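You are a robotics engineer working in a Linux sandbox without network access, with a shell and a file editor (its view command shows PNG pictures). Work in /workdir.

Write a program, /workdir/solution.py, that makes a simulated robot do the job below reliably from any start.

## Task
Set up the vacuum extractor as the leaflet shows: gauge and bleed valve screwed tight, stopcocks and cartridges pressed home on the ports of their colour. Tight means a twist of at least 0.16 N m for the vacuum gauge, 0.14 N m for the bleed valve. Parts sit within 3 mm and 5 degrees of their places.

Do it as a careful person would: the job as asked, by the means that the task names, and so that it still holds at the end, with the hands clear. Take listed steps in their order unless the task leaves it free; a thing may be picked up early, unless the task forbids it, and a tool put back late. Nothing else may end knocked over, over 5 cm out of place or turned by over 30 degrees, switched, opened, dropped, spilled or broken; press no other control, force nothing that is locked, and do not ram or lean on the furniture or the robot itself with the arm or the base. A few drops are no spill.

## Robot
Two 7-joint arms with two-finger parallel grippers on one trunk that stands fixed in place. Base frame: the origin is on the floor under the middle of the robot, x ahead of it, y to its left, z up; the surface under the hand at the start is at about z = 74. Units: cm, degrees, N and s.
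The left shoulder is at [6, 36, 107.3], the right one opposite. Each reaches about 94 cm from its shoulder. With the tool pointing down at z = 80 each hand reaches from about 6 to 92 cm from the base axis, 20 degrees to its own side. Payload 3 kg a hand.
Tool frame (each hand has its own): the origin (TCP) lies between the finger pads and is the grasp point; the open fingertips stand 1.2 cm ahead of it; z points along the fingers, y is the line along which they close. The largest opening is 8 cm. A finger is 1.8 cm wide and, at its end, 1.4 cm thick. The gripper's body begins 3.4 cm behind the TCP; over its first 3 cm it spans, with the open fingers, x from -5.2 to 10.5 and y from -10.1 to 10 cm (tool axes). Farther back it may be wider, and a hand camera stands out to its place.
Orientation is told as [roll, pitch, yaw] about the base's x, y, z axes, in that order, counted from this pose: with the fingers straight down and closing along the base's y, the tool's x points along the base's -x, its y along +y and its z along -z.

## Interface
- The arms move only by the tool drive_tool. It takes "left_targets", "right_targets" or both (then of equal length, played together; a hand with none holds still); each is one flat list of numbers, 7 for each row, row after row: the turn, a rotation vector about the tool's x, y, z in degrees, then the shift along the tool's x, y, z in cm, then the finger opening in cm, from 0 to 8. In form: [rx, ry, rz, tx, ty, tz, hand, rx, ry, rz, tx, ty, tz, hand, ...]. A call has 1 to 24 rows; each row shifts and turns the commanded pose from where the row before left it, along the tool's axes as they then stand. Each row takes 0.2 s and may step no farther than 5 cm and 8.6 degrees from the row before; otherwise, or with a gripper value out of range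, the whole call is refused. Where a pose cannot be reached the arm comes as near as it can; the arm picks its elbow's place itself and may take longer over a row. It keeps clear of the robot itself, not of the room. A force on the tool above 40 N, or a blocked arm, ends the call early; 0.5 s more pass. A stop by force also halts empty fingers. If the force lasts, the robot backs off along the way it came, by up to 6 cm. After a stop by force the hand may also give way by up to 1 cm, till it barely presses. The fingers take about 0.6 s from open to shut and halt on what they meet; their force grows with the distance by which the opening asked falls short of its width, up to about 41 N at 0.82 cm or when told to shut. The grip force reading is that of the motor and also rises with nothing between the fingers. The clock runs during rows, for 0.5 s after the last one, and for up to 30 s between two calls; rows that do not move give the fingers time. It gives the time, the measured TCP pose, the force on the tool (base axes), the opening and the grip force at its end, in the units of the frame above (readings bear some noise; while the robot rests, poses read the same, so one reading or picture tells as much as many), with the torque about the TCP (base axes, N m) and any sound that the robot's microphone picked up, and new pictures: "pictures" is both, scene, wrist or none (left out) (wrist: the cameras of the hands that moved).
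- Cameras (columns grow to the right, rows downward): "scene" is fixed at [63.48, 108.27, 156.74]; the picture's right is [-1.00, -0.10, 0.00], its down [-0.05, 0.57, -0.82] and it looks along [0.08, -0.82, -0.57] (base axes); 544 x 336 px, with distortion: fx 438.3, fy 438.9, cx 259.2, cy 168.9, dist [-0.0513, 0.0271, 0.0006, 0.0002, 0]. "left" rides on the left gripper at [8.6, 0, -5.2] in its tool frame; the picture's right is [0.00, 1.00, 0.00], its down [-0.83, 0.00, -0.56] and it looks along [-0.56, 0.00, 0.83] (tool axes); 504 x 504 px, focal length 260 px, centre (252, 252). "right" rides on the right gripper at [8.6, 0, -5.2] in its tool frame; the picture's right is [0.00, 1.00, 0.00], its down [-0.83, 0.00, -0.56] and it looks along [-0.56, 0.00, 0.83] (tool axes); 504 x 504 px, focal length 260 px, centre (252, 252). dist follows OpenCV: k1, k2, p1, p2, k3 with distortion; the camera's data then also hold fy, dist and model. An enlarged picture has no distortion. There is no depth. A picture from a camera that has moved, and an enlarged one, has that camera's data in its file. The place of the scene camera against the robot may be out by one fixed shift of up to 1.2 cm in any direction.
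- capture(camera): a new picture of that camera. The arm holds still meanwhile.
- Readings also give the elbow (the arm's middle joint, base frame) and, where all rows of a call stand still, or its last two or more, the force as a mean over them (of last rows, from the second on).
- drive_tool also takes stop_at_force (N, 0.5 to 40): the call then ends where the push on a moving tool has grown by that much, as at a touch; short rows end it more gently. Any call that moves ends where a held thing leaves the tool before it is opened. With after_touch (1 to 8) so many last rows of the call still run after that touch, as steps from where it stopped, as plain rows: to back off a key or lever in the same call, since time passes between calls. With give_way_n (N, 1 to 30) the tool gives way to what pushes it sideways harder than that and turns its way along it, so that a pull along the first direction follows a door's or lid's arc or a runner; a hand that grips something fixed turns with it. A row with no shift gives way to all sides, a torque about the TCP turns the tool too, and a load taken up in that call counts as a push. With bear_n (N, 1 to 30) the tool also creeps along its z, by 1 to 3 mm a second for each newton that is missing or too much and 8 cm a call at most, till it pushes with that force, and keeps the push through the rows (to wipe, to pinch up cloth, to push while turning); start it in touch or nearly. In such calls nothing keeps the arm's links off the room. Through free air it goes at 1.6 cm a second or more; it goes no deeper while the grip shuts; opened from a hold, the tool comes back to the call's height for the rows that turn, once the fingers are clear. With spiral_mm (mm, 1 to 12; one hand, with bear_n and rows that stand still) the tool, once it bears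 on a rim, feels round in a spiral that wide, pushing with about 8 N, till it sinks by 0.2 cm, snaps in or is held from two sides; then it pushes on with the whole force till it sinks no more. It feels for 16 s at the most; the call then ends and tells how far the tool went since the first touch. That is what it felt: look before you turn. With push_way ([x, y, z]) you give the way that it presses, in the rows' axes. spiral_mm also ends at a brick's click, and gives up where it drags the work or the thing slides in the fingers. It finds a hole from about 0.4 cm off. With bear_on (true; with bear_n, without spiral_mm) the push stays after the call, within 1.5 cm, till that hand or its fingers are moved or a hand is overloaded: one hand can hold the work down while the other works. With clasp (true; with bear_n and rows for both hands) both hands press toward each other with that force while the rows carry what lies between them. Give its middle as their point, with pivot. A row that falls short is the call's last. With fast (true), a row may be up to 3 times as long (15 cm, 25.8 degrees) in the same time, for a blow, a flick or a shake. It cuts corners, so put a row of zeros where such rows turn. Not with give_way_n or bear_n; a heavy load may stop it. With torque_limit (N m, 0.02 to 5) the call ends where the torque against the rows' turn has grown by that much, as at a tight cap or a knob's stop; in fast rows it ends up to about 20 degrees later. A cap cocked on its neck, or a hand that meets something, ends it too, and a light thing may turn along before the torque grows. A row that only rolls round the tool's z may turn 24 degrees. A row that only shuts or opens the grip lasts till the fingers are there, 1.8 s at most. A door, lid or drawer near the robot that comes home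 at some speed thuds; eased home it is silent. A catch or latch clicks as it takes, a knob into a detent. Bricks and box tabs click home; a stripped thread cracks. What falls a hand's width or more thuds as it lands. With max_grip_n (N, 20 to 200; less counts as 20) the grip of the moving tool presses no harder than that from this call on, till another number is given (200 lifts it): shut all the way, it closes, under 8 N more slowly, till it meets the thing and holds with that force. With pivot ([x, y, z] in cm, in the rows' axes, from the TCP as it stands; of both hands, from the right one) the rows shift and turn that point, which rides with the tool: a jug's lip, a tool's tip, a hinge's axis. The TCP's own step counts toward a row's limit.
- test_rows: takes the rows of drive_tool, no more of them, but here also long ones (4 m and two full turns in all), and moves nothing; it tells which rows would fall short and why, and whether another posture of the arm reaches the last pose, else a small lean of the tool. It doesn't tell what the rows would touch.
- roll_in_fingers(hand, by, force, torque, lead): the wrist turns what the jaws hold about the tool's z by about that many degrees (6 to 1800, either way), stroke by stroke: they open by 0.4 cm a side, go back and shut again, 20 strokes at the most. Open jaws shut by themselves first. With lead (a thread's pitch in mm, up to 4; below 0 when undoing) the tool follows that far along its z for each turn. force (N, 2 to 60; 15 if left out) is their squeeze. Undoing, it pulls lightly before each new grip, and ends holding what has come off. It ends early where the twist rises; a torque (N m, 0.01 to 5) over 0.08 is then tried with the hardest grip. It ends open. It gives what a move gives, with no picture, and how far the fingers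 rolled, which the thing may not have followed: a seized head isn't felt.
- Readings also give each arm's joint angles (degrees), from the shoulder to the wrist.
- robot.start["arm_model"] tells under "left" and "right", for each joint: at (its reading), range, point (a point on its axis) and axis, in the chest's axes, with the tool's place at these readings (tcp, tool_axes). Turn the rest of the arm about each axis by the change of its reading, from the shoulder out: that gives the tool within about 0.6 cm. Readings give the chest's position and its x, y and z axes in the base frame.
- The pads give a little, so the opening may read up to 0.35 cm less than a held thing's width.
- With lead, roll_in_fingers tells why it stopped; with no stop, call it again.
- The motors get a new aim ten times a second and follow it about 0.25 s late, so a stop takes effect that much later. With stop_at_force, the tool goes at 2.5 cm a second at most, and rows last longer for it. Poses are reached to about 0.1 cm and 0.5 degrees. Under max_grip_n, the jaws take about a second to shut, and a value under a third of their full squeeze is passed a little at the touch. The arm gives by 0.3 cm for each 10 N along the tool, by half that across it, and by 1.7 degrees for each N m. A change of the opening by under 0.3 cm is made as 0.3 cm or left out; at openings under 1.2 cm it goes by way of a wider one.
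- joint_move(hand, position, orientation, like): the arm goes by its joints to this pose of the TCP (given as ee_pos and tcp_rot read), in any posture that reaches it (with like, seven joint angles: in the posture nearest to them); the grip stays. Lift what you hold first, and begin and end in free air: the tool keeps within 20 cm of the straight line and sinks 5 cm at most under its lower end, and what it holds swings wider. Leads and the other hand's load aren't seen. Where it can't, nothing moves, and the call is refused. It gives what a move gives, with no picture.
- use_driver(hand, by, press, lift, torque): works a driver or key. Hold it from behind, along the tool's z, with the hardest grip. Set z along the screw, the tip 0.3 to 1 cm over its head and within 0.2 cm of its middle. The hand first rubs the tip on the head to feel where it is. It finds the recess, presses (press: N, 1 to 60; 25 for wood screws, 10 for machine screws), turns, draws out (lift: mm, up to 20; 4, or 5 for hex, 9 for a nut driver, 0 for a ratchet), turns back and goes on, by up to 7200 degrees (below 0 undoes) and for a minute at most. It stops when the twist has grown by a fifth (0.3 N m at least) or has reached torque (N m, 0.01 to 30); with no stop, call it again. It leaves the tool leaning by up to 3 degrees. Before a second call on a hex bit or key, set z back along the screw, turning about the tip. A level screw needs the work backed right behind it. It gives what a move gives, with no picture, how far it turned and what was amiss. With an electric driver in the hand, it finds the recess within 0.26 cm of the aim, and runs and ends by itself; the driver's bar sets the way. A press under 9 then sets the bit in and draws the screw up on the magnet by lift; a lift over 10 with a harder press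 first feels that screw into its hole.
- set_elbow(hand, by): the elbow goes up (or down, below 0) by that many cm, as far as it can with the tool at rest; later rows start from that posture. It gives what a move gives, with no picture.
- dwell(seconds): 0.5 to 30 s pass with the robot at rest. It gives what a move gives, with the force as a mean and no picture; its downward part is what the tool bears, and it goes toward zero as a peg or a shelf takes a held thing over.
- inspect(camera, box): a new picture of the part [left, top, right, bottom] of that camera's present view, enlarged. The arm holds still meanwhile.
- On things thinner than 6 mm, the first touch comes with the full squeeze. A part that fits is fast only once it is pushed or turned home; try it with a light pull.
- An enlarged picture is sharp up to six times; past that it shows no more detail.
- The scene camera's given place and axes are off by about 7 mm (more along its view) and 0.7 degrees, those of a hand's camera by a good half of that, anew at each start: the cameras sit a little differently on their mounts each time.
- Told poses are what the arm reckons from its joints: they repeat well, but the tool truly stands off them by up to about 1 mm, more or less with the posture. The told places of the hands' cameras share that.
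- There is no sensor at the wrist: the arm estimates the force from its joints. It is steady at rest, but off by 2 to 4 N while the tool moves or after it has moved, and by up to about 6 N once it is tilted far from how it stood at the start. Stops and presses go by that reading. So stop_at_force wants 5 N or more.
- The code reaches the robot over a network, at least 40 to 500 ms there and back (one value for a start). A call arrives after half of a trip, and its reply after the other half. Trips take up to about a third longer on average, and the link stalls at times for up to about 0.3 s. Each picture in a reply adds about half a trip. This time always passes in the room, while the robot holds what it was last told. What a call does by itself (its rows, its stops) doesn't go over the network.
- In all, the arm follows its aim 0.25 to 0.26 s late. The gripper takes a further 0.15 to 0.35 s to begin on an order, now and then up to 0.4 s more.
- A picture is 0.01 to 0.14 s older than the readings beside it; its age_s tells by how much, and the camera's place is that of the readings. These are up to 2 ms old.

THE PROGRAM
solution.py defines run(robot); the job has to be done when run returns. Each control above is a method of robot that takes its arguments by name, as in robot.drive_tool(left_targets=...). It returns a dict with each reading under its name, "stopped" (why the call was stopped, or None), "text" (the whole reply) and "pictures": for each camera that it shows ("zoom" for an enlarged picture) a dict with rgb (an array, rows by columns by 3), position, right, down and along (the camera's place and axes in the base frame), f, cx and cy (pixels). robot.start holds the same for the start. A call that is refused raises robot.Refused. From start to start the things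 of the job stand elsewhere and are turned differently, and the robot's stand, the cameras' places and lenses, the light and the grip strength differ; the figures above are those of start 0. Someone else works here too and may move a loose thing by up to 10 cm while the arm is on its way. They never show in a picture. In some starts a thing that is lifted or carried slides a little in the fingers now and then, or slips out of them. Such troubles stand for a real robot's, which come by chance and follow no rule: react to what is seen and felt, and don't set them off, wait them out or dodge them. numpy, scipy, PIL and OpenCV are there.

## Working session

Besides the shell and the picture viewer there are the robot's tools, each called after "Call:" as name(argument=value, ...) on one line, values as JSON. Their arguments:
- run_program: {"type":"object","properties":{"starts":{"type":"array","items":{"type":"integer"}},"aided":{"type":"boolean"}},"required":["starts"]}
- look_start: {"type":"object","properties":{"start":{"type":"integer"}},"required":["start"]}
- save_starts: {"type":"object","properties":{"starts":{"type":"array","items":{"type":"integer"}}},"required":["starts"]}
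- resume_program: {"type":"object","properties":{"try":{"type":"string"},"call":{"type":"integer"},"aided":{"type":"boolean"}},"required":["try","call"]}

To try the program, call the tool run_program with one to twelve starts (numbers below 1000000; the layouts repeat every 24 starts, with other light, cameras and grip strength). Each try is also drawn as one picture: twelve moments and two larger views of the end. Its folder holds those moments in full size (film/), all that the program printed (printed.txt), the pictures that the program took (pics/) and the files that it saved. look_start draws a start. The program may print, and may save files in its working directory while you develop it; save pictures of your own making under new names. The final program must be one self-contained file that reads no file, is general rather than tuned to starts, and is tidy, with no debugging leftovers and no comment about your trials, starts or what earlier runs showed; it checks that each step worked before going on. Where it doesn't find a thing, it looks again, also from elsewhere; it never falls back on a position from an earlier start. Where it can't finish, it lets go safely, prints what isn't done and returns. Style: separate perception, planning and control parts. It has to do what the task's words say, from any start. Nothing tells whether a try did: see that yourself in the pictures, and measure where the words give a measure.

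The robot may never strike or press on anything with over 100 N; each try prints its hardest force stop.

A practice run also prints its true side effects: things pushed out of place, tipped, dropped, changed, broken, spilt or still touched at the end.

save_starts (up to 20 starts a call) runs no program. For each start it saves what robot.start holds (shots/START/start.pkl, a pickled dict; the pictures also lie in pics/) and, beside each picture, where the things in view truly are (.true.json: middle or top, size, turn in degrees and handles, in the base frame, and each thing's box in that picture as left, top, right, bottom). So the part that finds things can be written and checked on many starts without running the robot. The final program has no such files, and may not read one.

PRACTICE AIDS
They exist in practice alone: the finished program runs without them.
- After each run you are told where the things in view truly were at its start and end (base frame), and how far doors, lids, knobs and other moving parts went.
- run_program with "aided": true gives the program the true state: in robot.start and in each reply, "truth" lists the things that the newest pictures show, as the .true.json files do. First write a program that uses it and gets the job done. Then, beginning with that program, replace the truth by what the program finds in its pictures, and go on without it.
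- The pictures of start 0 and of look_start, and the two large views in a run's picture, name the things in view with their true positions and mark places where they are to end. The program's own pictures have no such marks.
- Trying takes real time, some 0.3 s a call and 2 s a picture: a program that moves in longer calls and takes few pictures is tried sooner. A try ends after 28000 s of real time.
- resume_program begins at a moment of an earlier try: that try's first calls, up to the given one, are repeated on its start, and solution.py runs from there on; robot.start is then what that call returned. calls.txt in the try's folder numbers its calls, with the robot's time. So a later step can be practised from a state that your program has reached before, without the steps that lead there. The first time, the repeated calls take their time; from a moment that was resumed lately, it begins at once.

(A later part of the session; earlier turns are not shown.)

```bash
cd /workdir && cp -r src tmp/src_032 && wc -l src/*.py && cat src/1_geometry.py && cat src/3_planning.py
```

```text
  468 src/1_geometry.py
  433 src/2_perception.py
  405 src/3_planning.py
  104 src/4_control.py
  601 src/5_job.py
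 2011 total
"""Sets up the vacuum extractor in the leaflet's order.

Steps: tank, rack, four tubes, lid, gauge and bleed valve, stopcocks, cartridges.
Sections: geometry, models, perception, planning, control, job.
Units are cm, degrees, N and N m; a pose is a 4 x 4 matrix in the base frame.
"""
import itertools
from collections import namedtuple
from contextlib import suppress
from functools import cached_property, lru_cache
from operator import itemgetter

import cv2
import numpy as np
from scipy.spatial.transform import Rotation


class Trouble(Exception):
    """A step did not go as it should."""


class Moved(Trouble):
    """A thing has been found at another place, so what was planned for it no longer holds."""


class Missing(Trouble):
    """A part has been looked for everywhere in vain."""


first = itemgetter(0)


# ======================================================================
# Geometry
# ======================================================================

def frame(x=0.0, y=0.0, z=0.0, yaw=0.0):
    pose = turn(0, 0, yaw)
    pose[:3, 3] = x, y, z
    return pose


def turn(rx, ry, rz):
    """The pose of a rotation vector."""
    pose = np.eye(4)
    pose[:3, :3] = Rotation.from_rotvec([rx, ry, rz], degrees=True).as_matrix()
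    return pose


def rotvec(pose):
    return Rotation.from_matrix(pose[:3, :3]).as_rotvec(degrees=True)


def inv(pose):
    return np.linalg.inv(pose)


def apply(pose, points):
    return np.asarray(points, float) @ pose[:3, :3].T + pose[:3, 3]


def moved(pose, shift):
    """The pose shifted along the base axes."""
    return frame(*shift) @ pose


def raised(pose, height):
    return moved(pose, (0, 0, height))


def yaw_of(pose):
    return bearing(pose[:, 0])


def tilt_of(pose):
    return float(np.degrees(np.arccos(np.clip(pose[2, 2], -1, 1))))


def upright(pose):
    return frame(*pose[:3, 3], yaw_of(pose))


def bearing(vector):
    return float(np.degrees(np.arctan2(vector[1], vector[0])))


def wrap(angle):
    return (angle + 180) % 360 - 180


def facing_like(pose, other):
    """The pose, turned end for end if it then faces more like the other."""
    return pose @ turn(0, 0, 180) if abs(wrap(yaw_of(pose) - yaw_of(other))) > 90 else pose


def level_distance(a, b):
    return float(np.linalg.norm((a - b)[:2, 3]))


def apart(a, b):
    """Distance and angle between two poses."""
    step = inv(a) @ b
    return float(np.linalg.norm(step[:3, 3])), float(np.linalg.norm(rotvec(step)))


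FINGERS_DOWN = np.diag([-1.0, 1.0, -1.0, 1.0])


def tool_at(point, yaw=0.0, pitch=0.0):
    """A tool pose; with a pitch above 0 the fingers lean toward the camera's side."""
    return frame(*point, yaw) @ turn(0, pitch, 0) @ FINGERS_DOWN


# ======================================================================
# Models of the things
# ======================================================================

class Shape:
    """A rigid thing in its own frame: the edges it shows and the room it takes."""

    def __init__(self):
        self.points = np.zeros((0, 3))
        self.tangents = np.zeros((0, 3))
        self.pillars = []
        self.domes = []
        self.solids = []
        self.lever = None

    def _edge(self, points, tangents):
        self.points = np.vstack([self.points, points])
        self.tangents = np.vstack([self.tangents, tangents])
        return self

    def ring(self, x, y, z, radius, count=24):
        angle = np.linspace(0, 2 * np.pi, count, endpoint=False)
        cos, sin, zero = np.cos(angle), np.sin(angle), np.zeros(count)
        return self._edge(np.c_[x + radius * cos, y + radius * sin, z + zero], np.c_[-sin, cos, zero])

    def line(self, start, end, spacing=0.5):
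        start, span = np.array(start, float), np.subtract(end, start)
        length = np.linalg.norm(span)
        count = max(2, round(length / spacing))
        share = (np.arange(count)[:, None] + 0.5) / count
        return self._edge(start + share * span, np.tile(span / length, (count, 1)))

    def rectangle(self, half_x, half_y, z, corner=0.2):
        for side in (-1, 1):
            self.line((corner - half_x, side * half_y, z), (half_x - corner, side * half_y, z))
            self.line((side * half_x, corner - half_y, z), (side * half_x, half_y - corner, z), 0.35)
        return self

    def pillar(self, x, y, radius, z0, z1):
        """The outline of an upright cylinder, which depends on where it is seen from."""
        self.pillars.append((x, y, radius, z0, z1))
        return self

    def dome(self, x, y, z, radius, side):
        """The outline of a ball's upper (side 1) or lower (side -1) half."""
        self.domes.append((x, y, z, radius, side))
        return self

    def cylinder(self, x, y, radius, z0, z1, opaque=True):
        self.solids.append((True, np.array([x, y, (z0 + z1) / 2]),
                            np.array([radius, radius, (z1 - z0) / 2]), opaque))
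        return self

    def box(self, low, high, opaque=True):
        self.solids.append((False, np.add(low, high) / 2, np.abs(np.subtract(high, low)) / 2, opaque))
        return self

    def joined(self, parts):
        """A new shape: this one with upright parts, given as (shape, (x, y, z))."""
        whole = Shape()
        for shape, (x, y, z) in [(self, (0, 0, 0)), *parts]:
            whole._edge(shape.points + (x, y, z), shape.tangents)
            whole.pillars += [(px + x, py + y, r, z0 + z, z1 + z) for px, py, r, z0, z1 in shape.pillars]
            whole.solids += [(kind, mid + (x, y, z), half, opaque) for kind, mid, half, opaque in shape.solids]
        return whole

    def edges(self, eye):
        """Points and tangents of the edges that the thing itself does not hide from the eye."""
        seen = Shape()._edge(self.points, self.tangents)
        for x, y, radius, z0, z1 in self.pillars:
            distance = np.hypot(eye[0] - x, eye[1] - y)
            if distance > 1.5 * radius:
                for angle in np.arctan2(eye[1] - y, eye[0] - x) + np.arccos(radius / distance) * np.array([-1, 1]):
                    px, py = x + radius * np.cos(angle), y + radius * np.sin(angle)
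                    seen.line((px, py, z0), (px, py, z1), 0.15 if z1 - z0 < 3 else 0.3)
        for *middle, radius, side in self.domes:
            ray = eye - middle
            across = np.array([-ray[1], ray[0], 0]) + 1e-9
            axes = np.array([across, np.cross(ray, across), ray])
            axes /= np.linalg.norm(axes, axis=1, keepdims=True)
            rim = Shape().ring(0, 0, radius ** 2 / np.linalg.norm(ray), radius, 32 if radius > 0.5 else 16)
            points, tangents = rim.points @ axes, rim.tangents @ axes
            half = side * points[:, 2] > 0
            seen._edge(middle + points[half], tangents[half])
        shown = ~self.hides(seen.points, eye, -0.03)
        return seen.points[shown], seen.tangents[shown]

    def hides(self, points, eye, margin):
        """Which of the points lie behind the opaque solids, grown by the margin."""
        ray = eye - points
        ray[np.abs(ray) < 1e-9] = 1e-9
        hidden = np.zeros(len(points), bool)
        for is_round, middle, half, opaque in self.solids:
            if not opaque:
                continue
            start, size = points - middle, half + margin
            low, high = (-size - start) / ray, (size - start) / ray
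            enter, leave = np.minimum(low, high).max(1), np.maximum(low, high).min(1)
            if is_round:
                a, b = (ray[:, :2] ** 2).sum(1), (ray[:, :2] * start[:, :2]).sum(1)
                root = np.sqrt(np.maximum(b * b - a * ((start[:, :2] ** 2).sum(1) - size[0] ** 2), 0))
                enter, leave = np.maximum(enter, (-b - root) / a), np.minimum(leave, (root - b) / a)
            hidden |= np.maximum(enter, 0) < np.minimum(leave, 1)
        return hidden

    @cached_property
    def bounds(self):
        middles, halves = (np.array([solid[k] for solid in self.solids]) for k in (1, 2))
        return (middles - halves).min(0), (middles + halves).max(0)

    @property
    def height(self):
        return self.bounds[1][2]

    @cached_property
    def corners(self):
        return np.array(list(itertools.product(*zip(*self.bounds))))

    def distance(self, points, from_above=False):
        """The least distance of the points from the solids; below 0 inside them and, from above, under them."""
        least = np.inf
        for is_round, middle, half, _ in self.solids:
            out = np.abs(points - middle) - half
            if from_above:
                out[:, 2] = points[:, 2] - middle[2] - half[2]
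            if is_round:
                out = np.c_[np.linalg.norm((points - middle)[:, :2], axis=1) - half[0], out[:, 2]]
            gap = np.linalg.norm(np.maximum(out, 0), axis=1) + np.minimum(out.max(1), 0)
            least = min(least, gap.min())
        return least

    def skin(self, spacing=0.5):
        """Points spread over the surface of the solids."""
        skin = []
        for is_round, middle, half, _ in self.solids:
            axes = [np.linspace(-h, h, int(np.ceil(2 * h / spacing)) + 1) for h in half]
            grid = np.stack(np.meshgrid(*axes), -1).reshape(-1, 3)
            grid = grid[np.isclose(np.abs(grid), half).any(1)]
            if is_round:
                grid[:, :2] /= np.maximum(np.linalg.norm(grid[:, :2], axis=1) / half[0], 1)[:, None]
            skin.append(middle + grid)
        return np.vstack(skin)


BENCH = 74.0
# The free part of the bench lies between its front edge and the leaflet.
FRONT, BACK = 52.0, 94.0
# Where a hand's camera sits on its tool.
MOUNT = frame(8.6, 0, -5.2) @ turn(0, -34.1, 0) @ turn(0, 0, 90)
# Long things lie along their own x and face their own -y; z = 0 is their foot.
PORTS = (-6.6, -2.8, 2.8, 6.6)
BOSSES = {"gauge": -10.4, "valve": 10.4}
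SLOTS = (-6.75, -2.25, 2.25, 6.75)
COLOURS = ("red", "yellow", "green", "blue")
TANK_RIM = 11.7
TANK_FLOOR = 1.0
RACK_BASE = 0.4
RACK_SHELF = 6.0
LID_UNDERSIDE = 2.4
LID_TOP = 3.4
SOCKET_TOP = 4.4
BOSS_TOP = 5.2
STOPCOCK_FOOT = 3.65
CARTRIDGE_FOOT = 6.25
STEM = 1.05
# The width of each thing where it is gripped, and the opening with which the fingers pass over it.
WIDTH = {"tank": 0.6, "rack": 1.4, "lid": 6.9, "tube": 1.6, "gauge": 4.0, "valve": 2.6, "stopcock": 1.2,
         "cartridge": 1.55}
OPENING = {"tank": 2.4, "rack": 2.5, "lid": 7.9, "tube": 2.5, "gauge": 5.0, "valve": 3.6, "stopcock": 2.1,
           "cartridge": 3.0}


def feet_shape():
    """The tank's feet, which show more sharply than its glass."""
    shape = Shape()
    for x, y in itertools.product((-10, 10), (-2.8, 2.8)):
        shape.ring(x, y, 0.1, 0.795, 32)
    return shape


def tank_shape():
    shape = feet_shape().rectangle(12.15, 4.16, 11.57)
    for x, y in itertools.product((-1, 1), repeat=2):
        shape.line((12.1 * x, 4.1 * y, 0.5), (12.1 * x, 4.1 * y, 11), 1.0)
    for side in (-1, 1):
        shape.line((-3, -4.2, 2.25 + 0.67 * side), (3, -4.2, 2.25 + 0.67 * side), 0.4)
        shape.line((3 * side, -4.2, 1.6), (3 * side, -4.2, 2.9), 0.3)
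        shape.box((-12.2, 3.6 * side, 0), (12.2, 4.2 * side, TANK_RIM), False)
        shape.box((11.6 * side, -4.2, 0), (12.2 * side, 4.2, TANK_RIM), False)
    return shape.box((-12.2, -4.2, 0), (12.2, 4.2, TANK_FLOOR), False)


def rack_shape():
    shape = Shape().rectangle(11.455, 3.47, 0.34, 0.6).box((-11.45, -3.47, 0), (11.45, 3.47, 0.34))
    for z in (1.79, RACK_SHELF):
        shape.rectangle(9.0, 1.6, z).box((-9, -1.6, z - 0.4), (9, 1.6, z))
        for x in PORTS:
            shape.ring(x, 0, z, 0.848)
    shape.ring(0, 0, 10.1, 0.55).pillar(0, 0, 0.7, 6.1, 9.9)
    return shape.cylinder(0, 0, 0.7, 0, 10.05)


def lid_shape():
    shape = Shape().rectangle(12.18, 4.195, 3.27).rectangle(12.18, 4.195, 2.55)
    shape.box((-12.18, -4.195, 2.55), (12.18, 4.195, 3.27))
    for x in PORTS:
        shape.ring(x, 0, 3.43, 1.187, 40).ring(x, 0, SOCKET_TOP, 0.652)
        shape.cylinder(x, 0, 0.65, LID_TOP, SOCKET_TOP)
    for x in BOSSES.values():
        shape.ring(x, 0, BOSS_TOP, 1.095, 32).ring(x, 0, BOSS_TOP, 0.62).ring(x, 0, LID_TOP, 1.1, 32)
        shape.pillar(x, 0, 1.095, LID_TOP, BOSS_TOP).cylinder(x, 0, 1.095, LID_TOP - 0.1, BOSS_TOP)
    for x, y in itertools.product((-11.1, 11.1), (-3.15, 3.15)):
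        shape.cylinder(x, y, 0.4, 0, LID_UNDERSIDE)
    return shape


def tube_shape():
    shape = Shape().ring(0, 0, 7.34, 0.82, 32).ring(0, 0, 8.94, 0.82, 32).ring(0, 0, 9.66, 0.8)
    shape.pillar(0, 0, 0.82, 7.34, 8.94).pillar(0, 0, 0.8, 0.8, 7.3).dome(0, 0, 0.47, 0.8, -1)
    return shape.cylinder(0, 0, 0.82, 7.34, 8.94).cylinder(0, 0, 0.8, 0, 9.7, False)


def gauge_shape():
    shape = Shape().ring(0, 0, 3.9, 1.8, 64).ring(0, 0, 3.87, 1.89, 40).pillar(0, 0, 1.99, 2.24, 3.65)
    shape.ring(0, 0, 2.06, 1.95, 40).ring(0, 0, 1.88, 1.78, 40).ring(0, 0, 1.07, 0.68)
    shape.pillar(0, 0, 0.49, 0.2, STEM).ring(0, 0, 0.09, 0.49).ring(0, 0, 0, 0.39, 16)
    shape.cylinder(0, 0, 1.96, 1.95, 3.75).cylinder(0, 0, 1.8, 1.88, 3.88)
    return shape.cylinder(0, 0, 0.7, STEM, 1.88).cylinder(0, 0, 0.48, 0, STEM)


def valve_shape():
    shape = Shape().ring(0, 0, 3.67, 1.22, 48).pillar(0, 0, 1.283, 2.15, 3.55).ring(0, 0, 2.13, 1.274, 32)
    shape.pillar(0, 0, 0.496, 0.2, STEM).ring(0, 0, 0.1, 0.5).ring(0, 0, 1.14, 0.8).pillar(0, 0, 0.79, 1.2, 2.0)
    return shape.cylinder(0, 0, 1.25, 2.05, 3.66).cylinder(0, 0, 0.8, STEM, 2.05).cylinder(0, 0, 0.49, 0, STEM)


def stopcock_shape():
    shape = Shape().ring(0, 0, 3.49, 0.622, 32).ring(0, 0, 3.49, 0.323, 16).ring(0, 0, 0.864, 0.622, 32)
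    shape.pillar(0, 0, 0.62, 0.9, 3.4).ring(0, 0, 0.05, 0.177, 16).pillar(0, 0, 0.184, 0.1, 0.7)
    shape.cylinder(0, 0, 0.615, 0.8, 3.49).cylinder(0, 0, 0.18, 0, 0.8)
    shape.pillar(0, -1.2, 0.215, 1.07, 2.69).ring(0, -1.2, 2.69, 0.215, 16).ring(0, -1.2, 1.07, 0.215, 16)
    shape.dome(0, -1.2, 2.59, 0.21, 1).dome(0, -1.2, 1.17, 0.21, -1)
    shape.lever = (0, -1.2, 1.9)
    return shape.cylinder(0, -1.2, 0.215, 1.07, 2.69).box((-0.28, -1.0, 1.4), (0.28, -0.5, 1.95))


def cartridge_shape():
    shape = Shape().ring(0, 0, 7.4, 1.046, 40).ring(0, 0, 7.4, 0.655).ring(0, 0, 7.21, 1.054, 32)
    shape.ring(0, 0, 4.82, 0.794, 32).ring(0, 0, 6.61, 0.804, 32).ring(0, 0, 1.17, 0.77).ring(0, 0, 0.06, 0.18, 16)
    shape.pillar(0, 0, 0.794, 4.82, 6.6).pillar(0, 0, 0.77, 1.2, 4.8).pillar(0, 0, 0.185, 0.1, 0.7)
    return shape.cylinder(0, 0, 0.77, 1.1, 7.2).cylinder(0, 0, 1.045, 7.2, 7.4).cylinder(0, 0, 0.18, 0, 1.1)


def holder_shape(half_x, half_y, height):
    shape = Shape().rectangle(half_x, half_y, height).rectangle(half_x, half_y, 0.02)
    return shape.box((-half_x, -half_y, -0.5), (half_x, half_y, height))


def hand_shape(opening):
    """The gripper in its tool frame."""
    shape = Shape().box((-1.9, -10, -6), (1.9, 10, -3.45)).box((-2.6, -10.2, -12), (2.6, 10.2, -6))
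< truncated lines 382-593 >
...ch_margin(tool, side), reach_margin(raised(tool, rise), side))
    if margin < 0.8:
        return np.inf
    hand = apply(tool, hand_points(opening))
    room = min(clearance(hand, things, 1.0), (BACK + 0.3 * (hand[:, 2] - BENCH) - hand[:, 0]).min())
    if room < 0.12 or (cramp := 6.8 - clearance(forearm_points(tool, side), things, 6.8)) > 1.6:
        return np.inf
    return 1 / room + 6 * cramp + 2 * max(0, 3.5 - margin) + abs(split(tool, side)[3] + 60 * SIGN[side]) / 200


def feasible(options):
    """Of tuples that begin with a cost, those where it is finite; the cheapest first."""
    return sorted((option for option in options if option[0] < np.inf), key=first)


def cheapest(options):
    """Of tuples that begin with a cost, the feasible one with the least; else an infinite cost and None."""
    return next(iter(feasible(options)), (np.inf, None))


# For each part: the height of the TCP over its foot, the yaws of the hand against it, and whether it may lean.
# A stopcock turns between the pads unless they meet a pair of its six flats.
ANY_YAW = range(0, 360, 10)
GRIPS = {"rack": (9.4, (90, 270), False), "lid": (4.72, (90, 270), False),
         "tube": (9.55, ANY_YAW, True), "gauge": (3.1, ANY_YAW, False), "valve": (3.25, ANY_YAW, False),
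         "stopcock": (4.12, range(0, 360, 60), False), "cartridge": (5.8, ANY_YAW, True)}
LONG = ("rack", "lid")
# These sit alike however they are turned about their axis.
ROUND = ("tube", "valve", "cartridge")


def plan_place(kind, grip, seat, side, things):
    """The cost and the tool pose that put a part, held at grip (in the tool frame), into a seat.

    In a holder a part may stand turned in any way, but a lever is best turned to the front.
    """
    spins = ANY_YAW if kind in ROUND or seat.base.kind in STOCK else (0,)
    options = []
    for spin in spins:
        tool = seat.pose @ turn(0, 0, spin) @ inv(grip)
        askew = abs(wrap(spin)) if SHAPES[kind].lever else 0
        options.append((pose_cost(tool, side, OPENING[kind], things) + askew / 60, tool))
    return cheapest(options)


def mishaps(part, hold):
    """A cost for a hold that is like those that have failed on the part."""
    return 4 * sum(distance < 1 and angle < 25 for distance, angle in (apart(hold, bad) for bad in part.bad_holds))


def pick_options(part, side, things):
    """The cost and the tool pose, in the part's frame, of each way to take a standing part; the best first."""
    height, yaws, may_lean = GRIPS[part.kind]
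    options = []
    for lean, yaw in itertools.product((0, 10, -10, 20, -20, 30, -30) if may_lean else (0,), yaws):
        hold = tool_at((0, 0, height), yaw, lean)
        cost = pose_cost(part.pose @ hold, side, OPENING[part.kind], things)
        options.append((cost + max(lean, -1.5 * lean) / 5 + mishaps(part, hold), hold))
    return feasible(options)


def plan_pick(part, seat, side, things):
    """The tool pose, in the part's frame, from which to take it: if possible one that also serves at the seat."""
    options, placing = pick_options(part, side, things), {}
    if not options:
        raise Trouble(f"no room or reach to take the {part}")
    least, best = np.inf, options[0][1]
    for cost, hold in options:
        if cost > least:
            break
        key = (hold[2] if part.kind in ROUND else hold).round(3).tobytes()
        if key not in placing:
            placing[key] = plan_place(part.kind, inv(hold), seat, side, things)[0]
        if cost + placing[key] < least:
            least, best = cost + placing[key], hold
    return best


def corner_first(mouth, side):
    """Poses that lead a long part into the tank along two walls, first with the corner nearest the shoulder."""
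    mirror = np.diag([-SIGN[side], -1, 1, 1])
    corner = frame(11.4, 3.5, 0)
    stages = ((-0.3, -0.3, 0.6, -7, 3), (-0.3, -0.3, -0.45, -7, 3), (0.22, -0.3, -0.45, -7, 3),
              (0.22, -0.3, -0.45, -7, 0), (0.22, 0.2, -0.45, -7, 0), (0.22, 0.2, -0.45, 0, 0),
              (0.22, 0.2, -0.6, 0, 0), (0, 0, -1.0, 0, 0))
    return [mouth @ mirror @ frame(x, y, z) @ corner @ turn(roll, pitch, 0) @ inv(corner) @ mirror
            for x, y, z, roll, pitch in stages]


def tank_grip(tank_pose):
    """The tool pose that takes the tank by the middle of its front wall."""
    return tank_pose @ tool_at((0, -3.9, TANK_RIM - 0.8))


def outline_gap(tank_pose, points):
    """The least level distance of the points from the tank's outline."""
    out = np.abs(apply(inv(tank_pose), points)[:, :2]) - (12.2, 4.2)
    return np.linalg.norm(np.maximum(out, 0), axis=1).min(initial=np.inf)


def room_needed(part, side, things):
    """For each way to take a part, the points of the hand that lie low enough to meet the closed tank."""
    hand = hand_shape(OPENING[part.kind]).skin(1.0)
    clouds = [apply(part.pose @ hold, hand) for _, hold in pick_options(part, side, things)
              if part.kind != "stopcock" or abs(hold[1, 1]) > 0.99]
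    return [points[points[:, 2] < BENCH + TANK_RIM + 1.5] for points in clouds]


def plan_tank(tank, things):
    """A place near the tank's own where both hands reach its ports and that leaves room at the small parts."""
    start = upright(tank.pose)
    others = np.vstack([thing.points(1.0) for thing in things])
    needs = [room_needed(part, SIDE[part.kind], [thing for thing in things if thing is not part])
             for part in things if part.kind in ("gauge", "valve", "stopcock")]

    def effort(place):
        margin = min(reach_margin(tool_at(apply(place, (x, 0, 22)), -60 * SIGN[side]), side)
                     for side, x in (("right", PORTS[0]), ("left", BOSSES["valve"])))
        distance, angle = apart(start, place)
        return 15 * max(0, 2.8 - margin) + (distance > 0) * 8 + distance + angle / 10

    def hindrance(place):
        for options in needs:
            free = sum(outline_gap(place, points) > 0.8 for points in options)
            if free < len(options) / 5:
                return np.inf
        if place is start:
            return 0
        if outline_gap(place, others) < 1.8:
            return np.inf
        way = between(tank_grip(start), tank_grip(place), "left", 1.5)
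        return 3 * max(lift_over(apply(tool, base), things, 1.2) for tool in way)

    base = apply(inv(tank_grip(np.eye(4))), Shape().rectangle(12.2, 4.2, 0).points)
    places = [start] + [frame(x, y, start[2, 3], yaw) for x in range(58, 80) for y in range(-6, 17)
                        for yaw in range(-110, -60, 10)]
    best, least = start, np.inf
    for cost, place in feasible(zip(map(effort, places), places)):
        if cost > least:
            break
        cost += hindrance(place)
        if cost < least:
            best, least = place, cost
    return best


def plan_views(points, side, things):
    """Two tool poses, well apart, from which the hand's camera sees most of the points."""
    middle, hand = points.mean(0), hand_shape(3.0)
    inward = (SHOULDER[side] - middle) * (1, 1, 0) / np.linalg.norm((SHOULDER[side] - middle)[:2])
    options = []
    for yaw, back, pitch in itertools.product(range(0, 360, 30), (0, 6, 12, 18), (0, -20, 20)):
        tool = tool_at(middle + back * inward + (0, 0, 13), yaw, pitch)
        tool = raised(tool, lift_over(apply(tool, hand_points(3.0)), things, 2))
        if reach_margin(tool, side) > 1.5:
            camera = tool @ MOUNT
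            local = apply(inv(camera), points)
            seen = (np.abs(local[:, :2]) < 0.85 * local[:, 2:]).all(1)
            seen &= ~hidden(points, camera[:3, 3], [(hand, tool), *screens_of(things)], 0.3)
            options.append((np.linalg.norm(local.mean(0)) / 100 + abs(pitch) / 600 - seen.mean(), tool))
    if not options:
        raise Trouble("no camera gets near enough")
    best = cheapest(options)[1]
    second = cheapest(option for option in options if apart(option[1] @ MOUNT, best @ MOUNT)[0] > 11)[1]
    return [best] if second is None else [best, second]


# The heights on a fallen part's axis at which the pads may close.
STATIONS = {"tube": (8.4, 6.5, 9.3, 4, 1), "gauge": (2.85, 1.95), "valve": (2.85, 1.85),
            "stopcock": (3.0, 2.4, 1.75, 1.1), "cartridge": (5.9, 3.7, 1.6), "rack": (8.6, 9.4, 7.6)}
# The hand's pitches at the bench; beyond them its body meets the bench before the fingers.
PITCHES = (0, 15, 27, 40, 52, -15, -27)


def has_fallen_over(part):
    """Tells whether a part has to be stood up before it can be taken by its usual grip."""
    return part.carrier is None and part.kind in STATIONS and (part.kind not in LONG or tilt_of(part.pose) > 40)


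def between_pads(points, margin):
    """The middle and the width, along the tool's y, of those points (tool frame) that closing fingers meet."""
    met = points[(np.abs(points[:, [0, 2]] - (0, 0.3)) < 0.9 + margin).all(1), 1]
    return ((met.max() + met.min()) / 2, np.ptp(met)) if len(met) else (0, 0)


def fallen_options(part, side, things, attitudes, shifts):
    """Cost, tool pose and opening of each way to take a fallen part, with the hand in one of the attitudes.

    Where the hand is shifted along its closing line, one finger sweeps the part toward the other.
    """
    skin, stations, options = part.points(0.25), STATIONS[part.kind], []
    for station, attitude, aside in itertools.product(stations, attitudes, (0, 0.55, -0.55)):
        point = apply(part.pose, (0, 0, station))
        tool = off_bench(moved(attitude, point) @ frame(aside, 0, -0.2), 2.0)
        middle, width = between_pads(apply(inv(tool), skin), 0.15)
        for shift in shifts if width > 0 and reach_margin(tool, side) > -2 else ():
            opening = np.ceil(4 * width + 8 * abs(shift) + 2.4) / 4
            shifted = off_bench(tool @ frame(0, middle + shift), min(opening, 8))
            x, _, z = apply(inv(shifted), point)
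            if opening <= 8 and abs(x) < 0.85 and z < 1.0:
                cost = pose_cost(shifted, side, opening, [*things, part], 5) + mishaps(part, inv(part.pose) @ shifted)
                options.append((cost + abs(aside) + abs(shift) + abs(station - stations[0]) / 4, shifted, opening))
    return feasible(options)


def off_bench(tool, opening):
    """The tool pose, raised if need be until the hand clears the bench."""
    return raised(tool, max(0, BENCH + 0.15 - tool[2, 3] - (hand_points(opening) @ tool[2, :3]).min()))


def settled_grips(part):
    """The ways (tool frame) in which a part just picked off the bench may have settled between the pads."""
    square = turn(0, 0, -((bearing(part.local[:, 2]) + 90) % 180 - 90)) @ part.local
    grips = [part.local, turn(0, -25, 0) @ square, turn(0, 25, 0) @ square]
    grips += [square @ turn(0, 0, spin) for spin in (range(-30, 31, 15) if part.shape.lever else (0,))]
    return [frame(0, -between_pads(apply(grip, part.shape.skin(0.25)), 0)[0]) @ grip for grip in grips]


def plan_stand(kind, grip, slots, side, things):
    """The cost and the slot in which a held part is best stood up."""
    return cheapest((plan_place(kind, grip, slot, side, things)[0], slot) for slot in slots)


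def laying_pitch(kind, grip):
    """The hand's pitch for putting a held part on the bench, the TCP's height there, and how ill the part then lies."""
    body = apply(grip, SHAPES[kind].skin())
    options = []
    for pitch in range(-54, 55, 2):
        tool = tool_at((0, 0, 0), 0, pitch)
        part, hand = (apply(tool, points)[:, 2].min() for points in (body, hand_points(3.0)))
        misfit = abs(tilt_of(tool @ grip) - (0 if kind in LONG else 90)) + abs(pitch) / 50
        options.append((misfit + 40 * max(0, part - hand), pitch, BENCH + max(0.03 - part, 0.15 - hand)))
    return cheapest(options)


def plan_lay(kind, grip, side, things):
    """The tool pose that puts a held part on a clear patch of the bench, so that its own hand can take it well."""
    _, pitch, z = laying_pitch(kind, grip)
    spots = [np.array([x, y * SIGN[SIDE[kind]], z]) for x in range(60, 78, 3) for y in range(-6, 43, 3)]
    spots = feasible((spot[0] / 10 - room_at(spot, things), spot)
                     for spot in spots if reach_margin(tool_at(spot, -60 * SIGN[side]), side) > 3)
    options = []
    for (cost, spot), yaw in itertools.product(spots[:12], range(0, 360, 20)):
        tool = tool_at(spot, yaw, pitch)
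        pose = tool @ grip
        if clearance(apply(raised(pose, 1.2), SHAPES[kind].skin(1.0)), things) > 1:
            again = tool if kind in LONG else tool_at(spot + (0, 0, 1), bearing(pose[:, 2]), max(PITCHES))
            cost += pose_cost(tool, side, 8.0, things) + min(30, pose_cost(again, SIDE[kind], 8.0, things))
            options.append((cost, tool))
    tool = cheapest(options)[1]
    if tool is None:
        raise Trouble(f"no clear patch for the {kind}")
    return tool


def room_at(spot, things):
    """The level distance, up to 14 cm, from a spot to the nearest thing."""
    return min([14, *(np.linalg.norm((thing.points(1.5) - spot)[:, :2], axis=1).min() for thing in things)])


def rescue_searches(part):
    """Side, attitudes and shifts with which to try for a fallen part: the plain ways first, then the awkward ones."""
    sides = sorted(SIGN, key=lambda side: side != SIDE[part.kind])
    around = range(0, 360, 12)
    square = around if abs(part.pose[2, 2]) > 0.97 else bearing(part.pose[:, 2]) + np.array([0, 180])
    for side in sides:
        yield side, [tool_at((0, 0, 0), yaw, pitch) for yaw in square for pitch in PITCHES], (0,)
    for shifts, side in itertools.product(((0,), (-2.8, -1.8, -0.8, 0.8, 1.8, 2.8)), sides):
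        outward = bearing(part.pose[:3, 3] - SHOULDER[side])
        leaning = [frame(yaw=outward) @ turn(0, -lean, 0) @ tool_at((0, 0, 0), yaw)
                   for lean in (8, 15, 24) for yaw in around]
        yield side, leaning + [tool_at((0, 0, 0), yaw, pitch) for yaw in around for pitch in PITCHES], shifts


def plan_rescue(part, slots, things):
    """Side, tool pose and opening with which to take a fallen part: to stand it up, or else to lay it down better."""
    for side, attitudes, shifts in rescue_searches(part):
        standing_up, laying = [], []
        for cost, tool, opening in fallen_options(part, side, things, attitudes, shifts)[:80]:
            grip = inv(tool) @ part.pose
            sideways, askew, along = grip[:3, 2]
            # To guide the part into a slot, the camera has to see it from the side, not along its axis.
            if along < -0.35 and sideways < 0.3 and abs(askew) < 0.15 and len(standing_up) < 12:
                standing_up.append((cost + plan_stand(part.kind, grip, slots, side, things)[0], tool, opening))
            laying.append((cost + laying_pitch(part.kind, grip)[0] / 5 + 10 * abs(askew), tool, opening))
        if options := feasible(standing_up) or feasible(laying):
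            return side, *options[0][1:]
    raise Trouble(f"the {part} lies where no hand can take it")
```

```bash
cd /workdir && cat src/4_control.py
```

```text
# ======================================================================
# Control
# ======================================================================

class Arm:
    """One arm with its gripper and camera."""

    def __init__(self, robot, side, readings):
        self.robot, self.side, self.readings = robot, side, readings
        # The opening asked for, the opening at the last grasp, what is held, and the sounds so far.
        self.jaws, self.width, self.load, self.heard = 8.0, 0.0, [], ""
        self.correction = np.eye(4)

    def read(self, name):
        return np.array(self.readings[f"{self.side}_{name}"], float)

    @property
    def pose(self):
        pose = frame(*self.read("ee_pos"))
        pose[:3, :3] = Rotation.from_euler("xyz", self.read("tcp_rot"), degrees=True).as_matrix()
        return pose @ FINGERS_DOWN

    @property
    def opening(self):
        return float(self.read("opening"))

    def call(self, control, **arguments):
        """Gives the reason why the call was stopped, or None."""
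        try:
            reply = getattr(self.robot, control)(**arguments)
        except self.robot.Refused as refusal:
            raise Trouble(f"the {self.side} arm refused: {refusal}") from refusal
        self.readings.update(reply)
        self.heard += str(reply.get("heard", ""))
        return reply["stopped"]

    def drive(self, rows, **options):
        """Plays the rows; tells whether they were stopped."""
        for start in range(0, len(rows), 24):
            targets = [float(value) for row in rows[start:start + 24] for value in (*row, self.jaws)]
            stopped = self.call("drive_tool", **{f"{self.side}_targets": targets}, **options)
            if self.load and self.opening < self.width - 0.3:
                raise Trouble(f"the {self.load[0]} slipped in the fingers")
            if stopped:
                return True
        return False

    def feel(self, *goals, step=4.0, **options):
        """Moves through the poses; tells whether something stopped the hand."""
        poses = [self.pose]
        for goal in goals:
            poses += between(poses[-1], goal, self.side, step)
        steps = [inv(before) @ after for before, after in zip(poses, poses[1:])]
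        return self.drive([np.r_[rotvec(one), one[:3, 3]] for one in steps], **options)

    def move(self, *goals, **options):
        if self.feel(*goals, **options):
            raise Trouble(f"the {self.side} hand met something on its way")

    def rise(self, height, step=1.5):
        self.move(*[raised(self.pose, height)] * 2, step=step)

    def grip(self, opening):
        self.jaws = float(np.clip(opening, 0, 8))
        self.drive([np.zeros(6)] * 6)

    def grasp(self, thing, narrowest, widest):
        self.grip(0)
        if not narrowest < self.opening < widest:
            raise Trouble(f"the fingers did not close on the {thing} as they should")
        self.width = self.opening
        thing.put(thing.pose, self)

    def still_holds(self):
        """Shuts the fingers anew on the load; tells whether it is still between them."""
        if not self.load:
            return False
        self.width = 0.0
        self.grip(0)
        self.width = self.opening
        return self.width > 0.3

    def screw(self, torque):
        """Turns what the fingers hold clockwise, stroke by stroke; tells whether the twist reached the torque."""
        for _ in range(5):
            stopped = self.call("roll_in_fingers", hand=self.side, by=1080, force=15, torque=torque, lead=1.0)
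            self.jaws = min(8.0, self.opening)
            if stopped:
                return "rose to the torque" in stopped
        return False

    def look(self, points=None, screens=()):
        """A picture of the hand's camera, enlarged round the points."""
        box = [0, 0, 504, 504]
        if points is not None:
            local = apply(inv(self.pose @ MOUNT @ self.correction), points)
            pixels = np.clip(252 + 260 * local[:, :2] / np.maximum(local[:, 2:], 1), 0, 504)
            half = np.clip(np.ptp(pixels, axis=0).max() / 2 + 10, 42, 252)
            middle = np.clip((pixels.min(0) + pixels.max(0)) / 2, half, 504 - half)
            box = [int(value) for value in (*middle - half, *middle + half)]
        picture = self.robot.inspect(camera=self.side, box=box)["pictures"]["zoom"]
        return View(picture, self.correction, [(hand_shape(self.opening), self.pose), *screens])
```

```bash
cd /workdir && sed -n 375,470p src/1_geometry.py && sed -n 1,125p src/3_planning.py
```

```text
    shape.box((-5.2, -1.7, -8.5), (-2.5, 1.7, -4.5)).cylinder(0, 0, 4.6, -24, -11, False)
    shape.box((6.9, -1.5, -6.4), (10.5, 1.5, -4.2), False).box((2.6, -1.5, -8.5), (11.2, 1.5, -6.4), False)
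    for side in (-1, 1):
        for half_x, inner, outer, z0, z1 in ((0.9, 0, 1.42, -0.6, 1.17), (0.95, 0.85, 1.75, -1.1, -0.6),
                                             (1.0, 1.1, 2.15, -1.7, -1.1), (1.05, 1.05, 2.55, -3.45, -1.7)):
            shape.box((-half_x, side * (opening / 2 + inner), z0), (half_x, side * (opening / 2 + outer), z1))
    return shape


SHAPES = {"tank": tank_shape(), "rack": rack_shape(), "lid": lid_shape(), "tube": tube_shape(),
          "gauge": gauge_shape(), "valve": valve_shape(), "stopcock": stopcock_shape(),
          "cartridge": cartridge_shape(),
          "tube holder": holder_shape(8.8, 2.06, 3.42), "fitting holder": holder_shape(4.75, 1.75, 1.65),
          "stopcock holder": holder_shape(8.22, 1.48, 1.4), "cartridge holder": holder_shape(8.78, 2.03, 3.6)}

# What each holder is delivered with: kind, and the place of its foot.
STOCK = {"tube holder": [("tube", (x, 0, 0.5)) for x in SLOTS],
         "fitting holder": [("gauge", (-3, 0, 0.6)), ("valve", (3, 0, 0.6))],
         "stopcock holder": [("stopcock", (x, 0, 0.63)) for x in SLOTS],
         "cartridge holder": [("cartridge", (x, 0, 0.52)) for x in SLOTS]}
SLOT_RADIUS = {"tube holder": 0.87, "fitting holder": 0.55, "stopcock holder": 0.25, "cartridge holder": 0.83}


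class Thing:
    """A thing with its place; it rides with its carrier (a thing or an arm), if it has one."""

    def __init__(self, kind, pose, carrier=None):
        self.kind, self.shape, self.colour = kind, SHAPES[kind], None
        self.carrier, self.local, self.load = None, pose, []
        # The carrier it came on, the grips that failed on it, and whether it is missing, or snapped or screwed fast.
        self.home, self.bad_holds, self.lost, self.fast = carrier, [], False, False
        self.put(pose, carrier)

    def __str__(self):
        return f"{self.colour} {self.kind}" if self.colour else self.kind

    @property
    def pose(self):
        return self.local if self.carrier is None else self.carrier.pose @ self.local

    @pose.setter
    def pose(self, pose):
        self.local = pose if self.carrier is None else inv(self.carrier.pose) @ pose

    def put(self, pose, carrier):
        if self.carrier is not None:
            self.carrier.load.remove(self)
        if carrier is not None:
            carrier.load.append(self)
        self.carrier = carrier
        self.pose = pose

    def points(self, spacing=0.5):
        return apply(self.pose, self.shape.skin(spacing))

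    @property
    def root(self):
        """The thing that stands on the bench and bears this one."""
        return self.carrier.root if isinstance(self.carrier, Thing) else self

    @property
    def family(self):
        """The thing and all that rides with it."""
        return [self] + [thing for part in self.load for thing in part.family]

    @property
    def whole(self):
        """The shape with all that rides with it."""
        return self.shape.joined([(part.whole, part.local[:3, 3]) for part in self.load])


class Seat(namedtuple("Seat", "base spot depth push play")):
    """A place for a part's foot, at a spot in the frame of a base.

    The part goes down by the depth from the seat's mouth, under the push; no more than the play may then be left.
    """

    @property
    def pose(self):
        return self.base.pose @ self.spot


# The depth, push and play of each part's seat in the extractor.
ENTRY = {"rack": (TANK_RIM - TANK_FLOOR, 8, 0.25), "tube": (RACK_SHELF - RACK_BASE, 6, 0.3),
         "lid": (LID_UNDERSIDE, 10, 0.25), "gauge": (STEM, 6, 0.8), "valve": (STEM, 6, 0.7),
         "stopcock": (0.75, 8, 0.45), "cartridge": (0.9, 12, 0.72)}


def free_slots(part):
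    """The empty seats for a part in the holder that it came in."""
    holder = part.home
    stock = STOCK[holder.kind] if holder else ()
    return [Seat(holder, frame(x, y, z), holder.shape.height - z, 6, 0.25) for kind, (x, y, z) in stock
            if kind == part.kind and all(abs(other.local[0, 3] - x) > 1 for other in holder.load)]


# ======================================================================
# Planning
# ======================================================================

SIGN = {"left": 1, "right": -1}
OTHER = {"left": "right", "right": "left"}
# The hand that handles each part.
SIDE = {"tank": "left", "rack": "left", "tube": "left", "gauge": "left", "valve": "left",
        "lid": "right", "stopcock": "right", "cartridge": "right"}
SHOULDER = {side: np.array([6, 36 * sign, 107.3]) for side, sign in SIGN.items()}


def split(tool, side):
    """A tool's orientation as a lean (rotation vector) after a yaw, counted within the wrist's range."""
    axis = np.cross((0, 0, -1), tool[:3, 2])
    lean = axis * (180 - tilt_of(tool)) / max(np.linalg.norm(axis), 1e-9)
    middle = -85 * SIGN[side]
    return np.r_[lean, middle + wrap(yaw_of(turn(*-lean) @ tool @ FINGERS_DOWN) - middle)]


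def between(start, goal, side, step, angle=8.0):
    """Tool poses along the straight way, without the start."""
    begin, end = (np.r_[pose[:3, 3], split(pose, side)] for pose in (start, goal))
    span = end - begin
    count = int(np.ceil(max(np.linalg.norm(span[:3]) / step, (np.linalg.norm(span[3:6]) + abs(span[6])) / angle, 1)))
    return [frame(*values[:3]) @ turn(*values[3:6]) @ tool_at((0, 0, 0), values[6])
            for values in np.linspace(begin, end, count + 1)[1:]]


def route(start, goal, side, body, things, floor, margin=1.5):
    """Tool poses from start to goal that carry the body's points (tool frame) over the floor and the things."""
    poses = [start] + between(start, goal, side, 3.0)
    clouds = [apply(pose, body) for pose in poses]
    needed = np.array([pose[2, 3] + max(lift_over(points, things, margin), floor - points[:, 2].min())
                       for pose, points in zip(poses, clouds)])
    needed = np.max([needed, np.r_[needed[1:], 0], np.r_[0, needed[:-1]]], axis=0)
    heights = np.minimum(np.maximum.accumulate(needed), np.maximum.accumulate(needed[::-1])[::-1])
    poses = [raised(pose, height - pose[2, 3]) for pose, height in zip(poses, heights)]
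    return [poses[0], *poses, poses[-1], goal, goal]


def short_of(tool, distance):
    """The tool pose drawn back as nearly upward as it can go without a finger brushing what lies between them."""
    way = np.eye(3)[2] - tool[2, 1] * tool[:3, 1]
    return moved(tool, distance * way / np.linalg.norm(way))


def lift_over(points, things, margin):
    """How far the points must rise to pass over the things."""
    lift = 0
    for thing in things:
        level = inv(upright(thing.pose))
        corners, local = apply(level @ thing.pose, thing.shape.corners), apply(level, points)
        low, high = corners.min(0) - margin, corners.max(0) + margin
        over = ((local > low) & (local < high))[:, :2].all(1)
        if over.any():
            lift = max(lift, high[2] - local[over, 2].min())
    return lift


def wrist_points(tool, side):
    """The wrist's middle, and the end of the forearm, which stands off it toward the shoulder."""
    wrist = apply(tool, (0, 0, -20.7))
    aside = np.cross(tool[:3, 2], np.cross(SHOULDER[side] - wrist, tool[:3, 2]))
    return np.array([wrist, wrist + 8.8 * aside / np.linalg.norm(aside)])


def forearm_points(tool, side):
    """The middles of balls round the wrist and the forearm, which has a side plate toward the other arm."""
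    wrist, end = wrist_points(tool, side)
    back = SHOULDER[side] + (0, 0, 15) - end
    inner = SIGN[side] * np.cross(back, tool[:3, 2])
    back, inner = (vector / np.linalg.norm(vector) for vector in (back, inner))
    return np.array([wrist, end, end + 6.5 * inner, end + 5.5 * inner + 9 * back, end + 3 * inner + 18 * back])


def reach_margin(tool, side):
    """How much farther the arm could stretch; below 0 where the pose is beyond the arm or the wrist."""
    wrist, forearm = wrist_points(tool, side) - SHOULDER[side]
    roll = SIGN[side] * (split(tool, side)[3] - bearing(wrist))
    most_lean = min(69, 47 + abs(wrap(bearing(tool[:, 2]) - bearing(wrist))) / 2)
    return min(71.9 - np.linalg.norm(forearm), (roll + 195) / 3, (80 - roll) / 3, (most_lean - 180 + tilt_of(tool)) / 3)


def within_reach(tool, side):
    """The tool pose, drawn level toward the shoulder if it lies too far out for the arm."""
    while np.linalg.norm(wrist_points(tool, side)[1] - SHOULDER[side]) > 71.4:
        inward = (SHOULDER[side] - tool[:3, 3]) * (1, 1, 0)
        tool = moved(tool, 0.5 * inward / np.linalg.norm(inward))
    return tool


def clearance(points, things, enough=3.0, from_above=True):
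    """The least distance, up to enough, of the points from the bench and the things."""
    least = min(enough, points[:, 2].min() - BENCH)
    columns = np.ascontiguousarray(points.T)
    for thing in things:
        pose = thing.pose
        corners = apply(pose, thing.shape.corners)
        (x0, y0, _), (x1, y1, z1), (x, y, z) = corners.min(0) - least, corners.max(0) + least, columns
        near = points[(x > x0) & (x < x1) & (y > y0) & (y < y1) & (z < z1)]
        if len(near) and least > -0.5:
            least = min(least, thing.shape.distance(apply(inv(pose), near), from_above and pose[2, 2] > 0.98))
    return least


@lru_cache
def hand_points(opening):
    """The gripper's skin, closely spaced near the fingers."""
    fine, coarse = hand_shape(opening).skin(0.5), hand_shape(opening).skin(1.5)
    return np.vstack([fine[fine[:, 2] > -5], coarse[coarse[:, 2] <= -5]])


def pose_cost(tool, side, opening, things, rise=8):
    """How ill suited a tool pose is, with the way up from it; infinite where it is no option."""
    margin = min(reach_margin(tool, side), reach_margin(raised(tool, rise), side))
    if margin < 0.8:
        return np.inf
    hand = apply(tool, hand_points(opening))
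    room = min(clearance(hand, things, 1.0), (BACK + 0.3 * (hand[:, 2] - BENCH) - hand[:, 0]).min())
    if room < 0.12 or (cramp := 6.8 - clearance(forearm_points(tool, side), things, 6.8)) > 1.6:
        return np.inf
    return 1 / room + 6 * cramp + 2 * max(0, 3.5 - margin) + abs(split(tool, side)[3] + 60 * SIGN[side]) / 200
```

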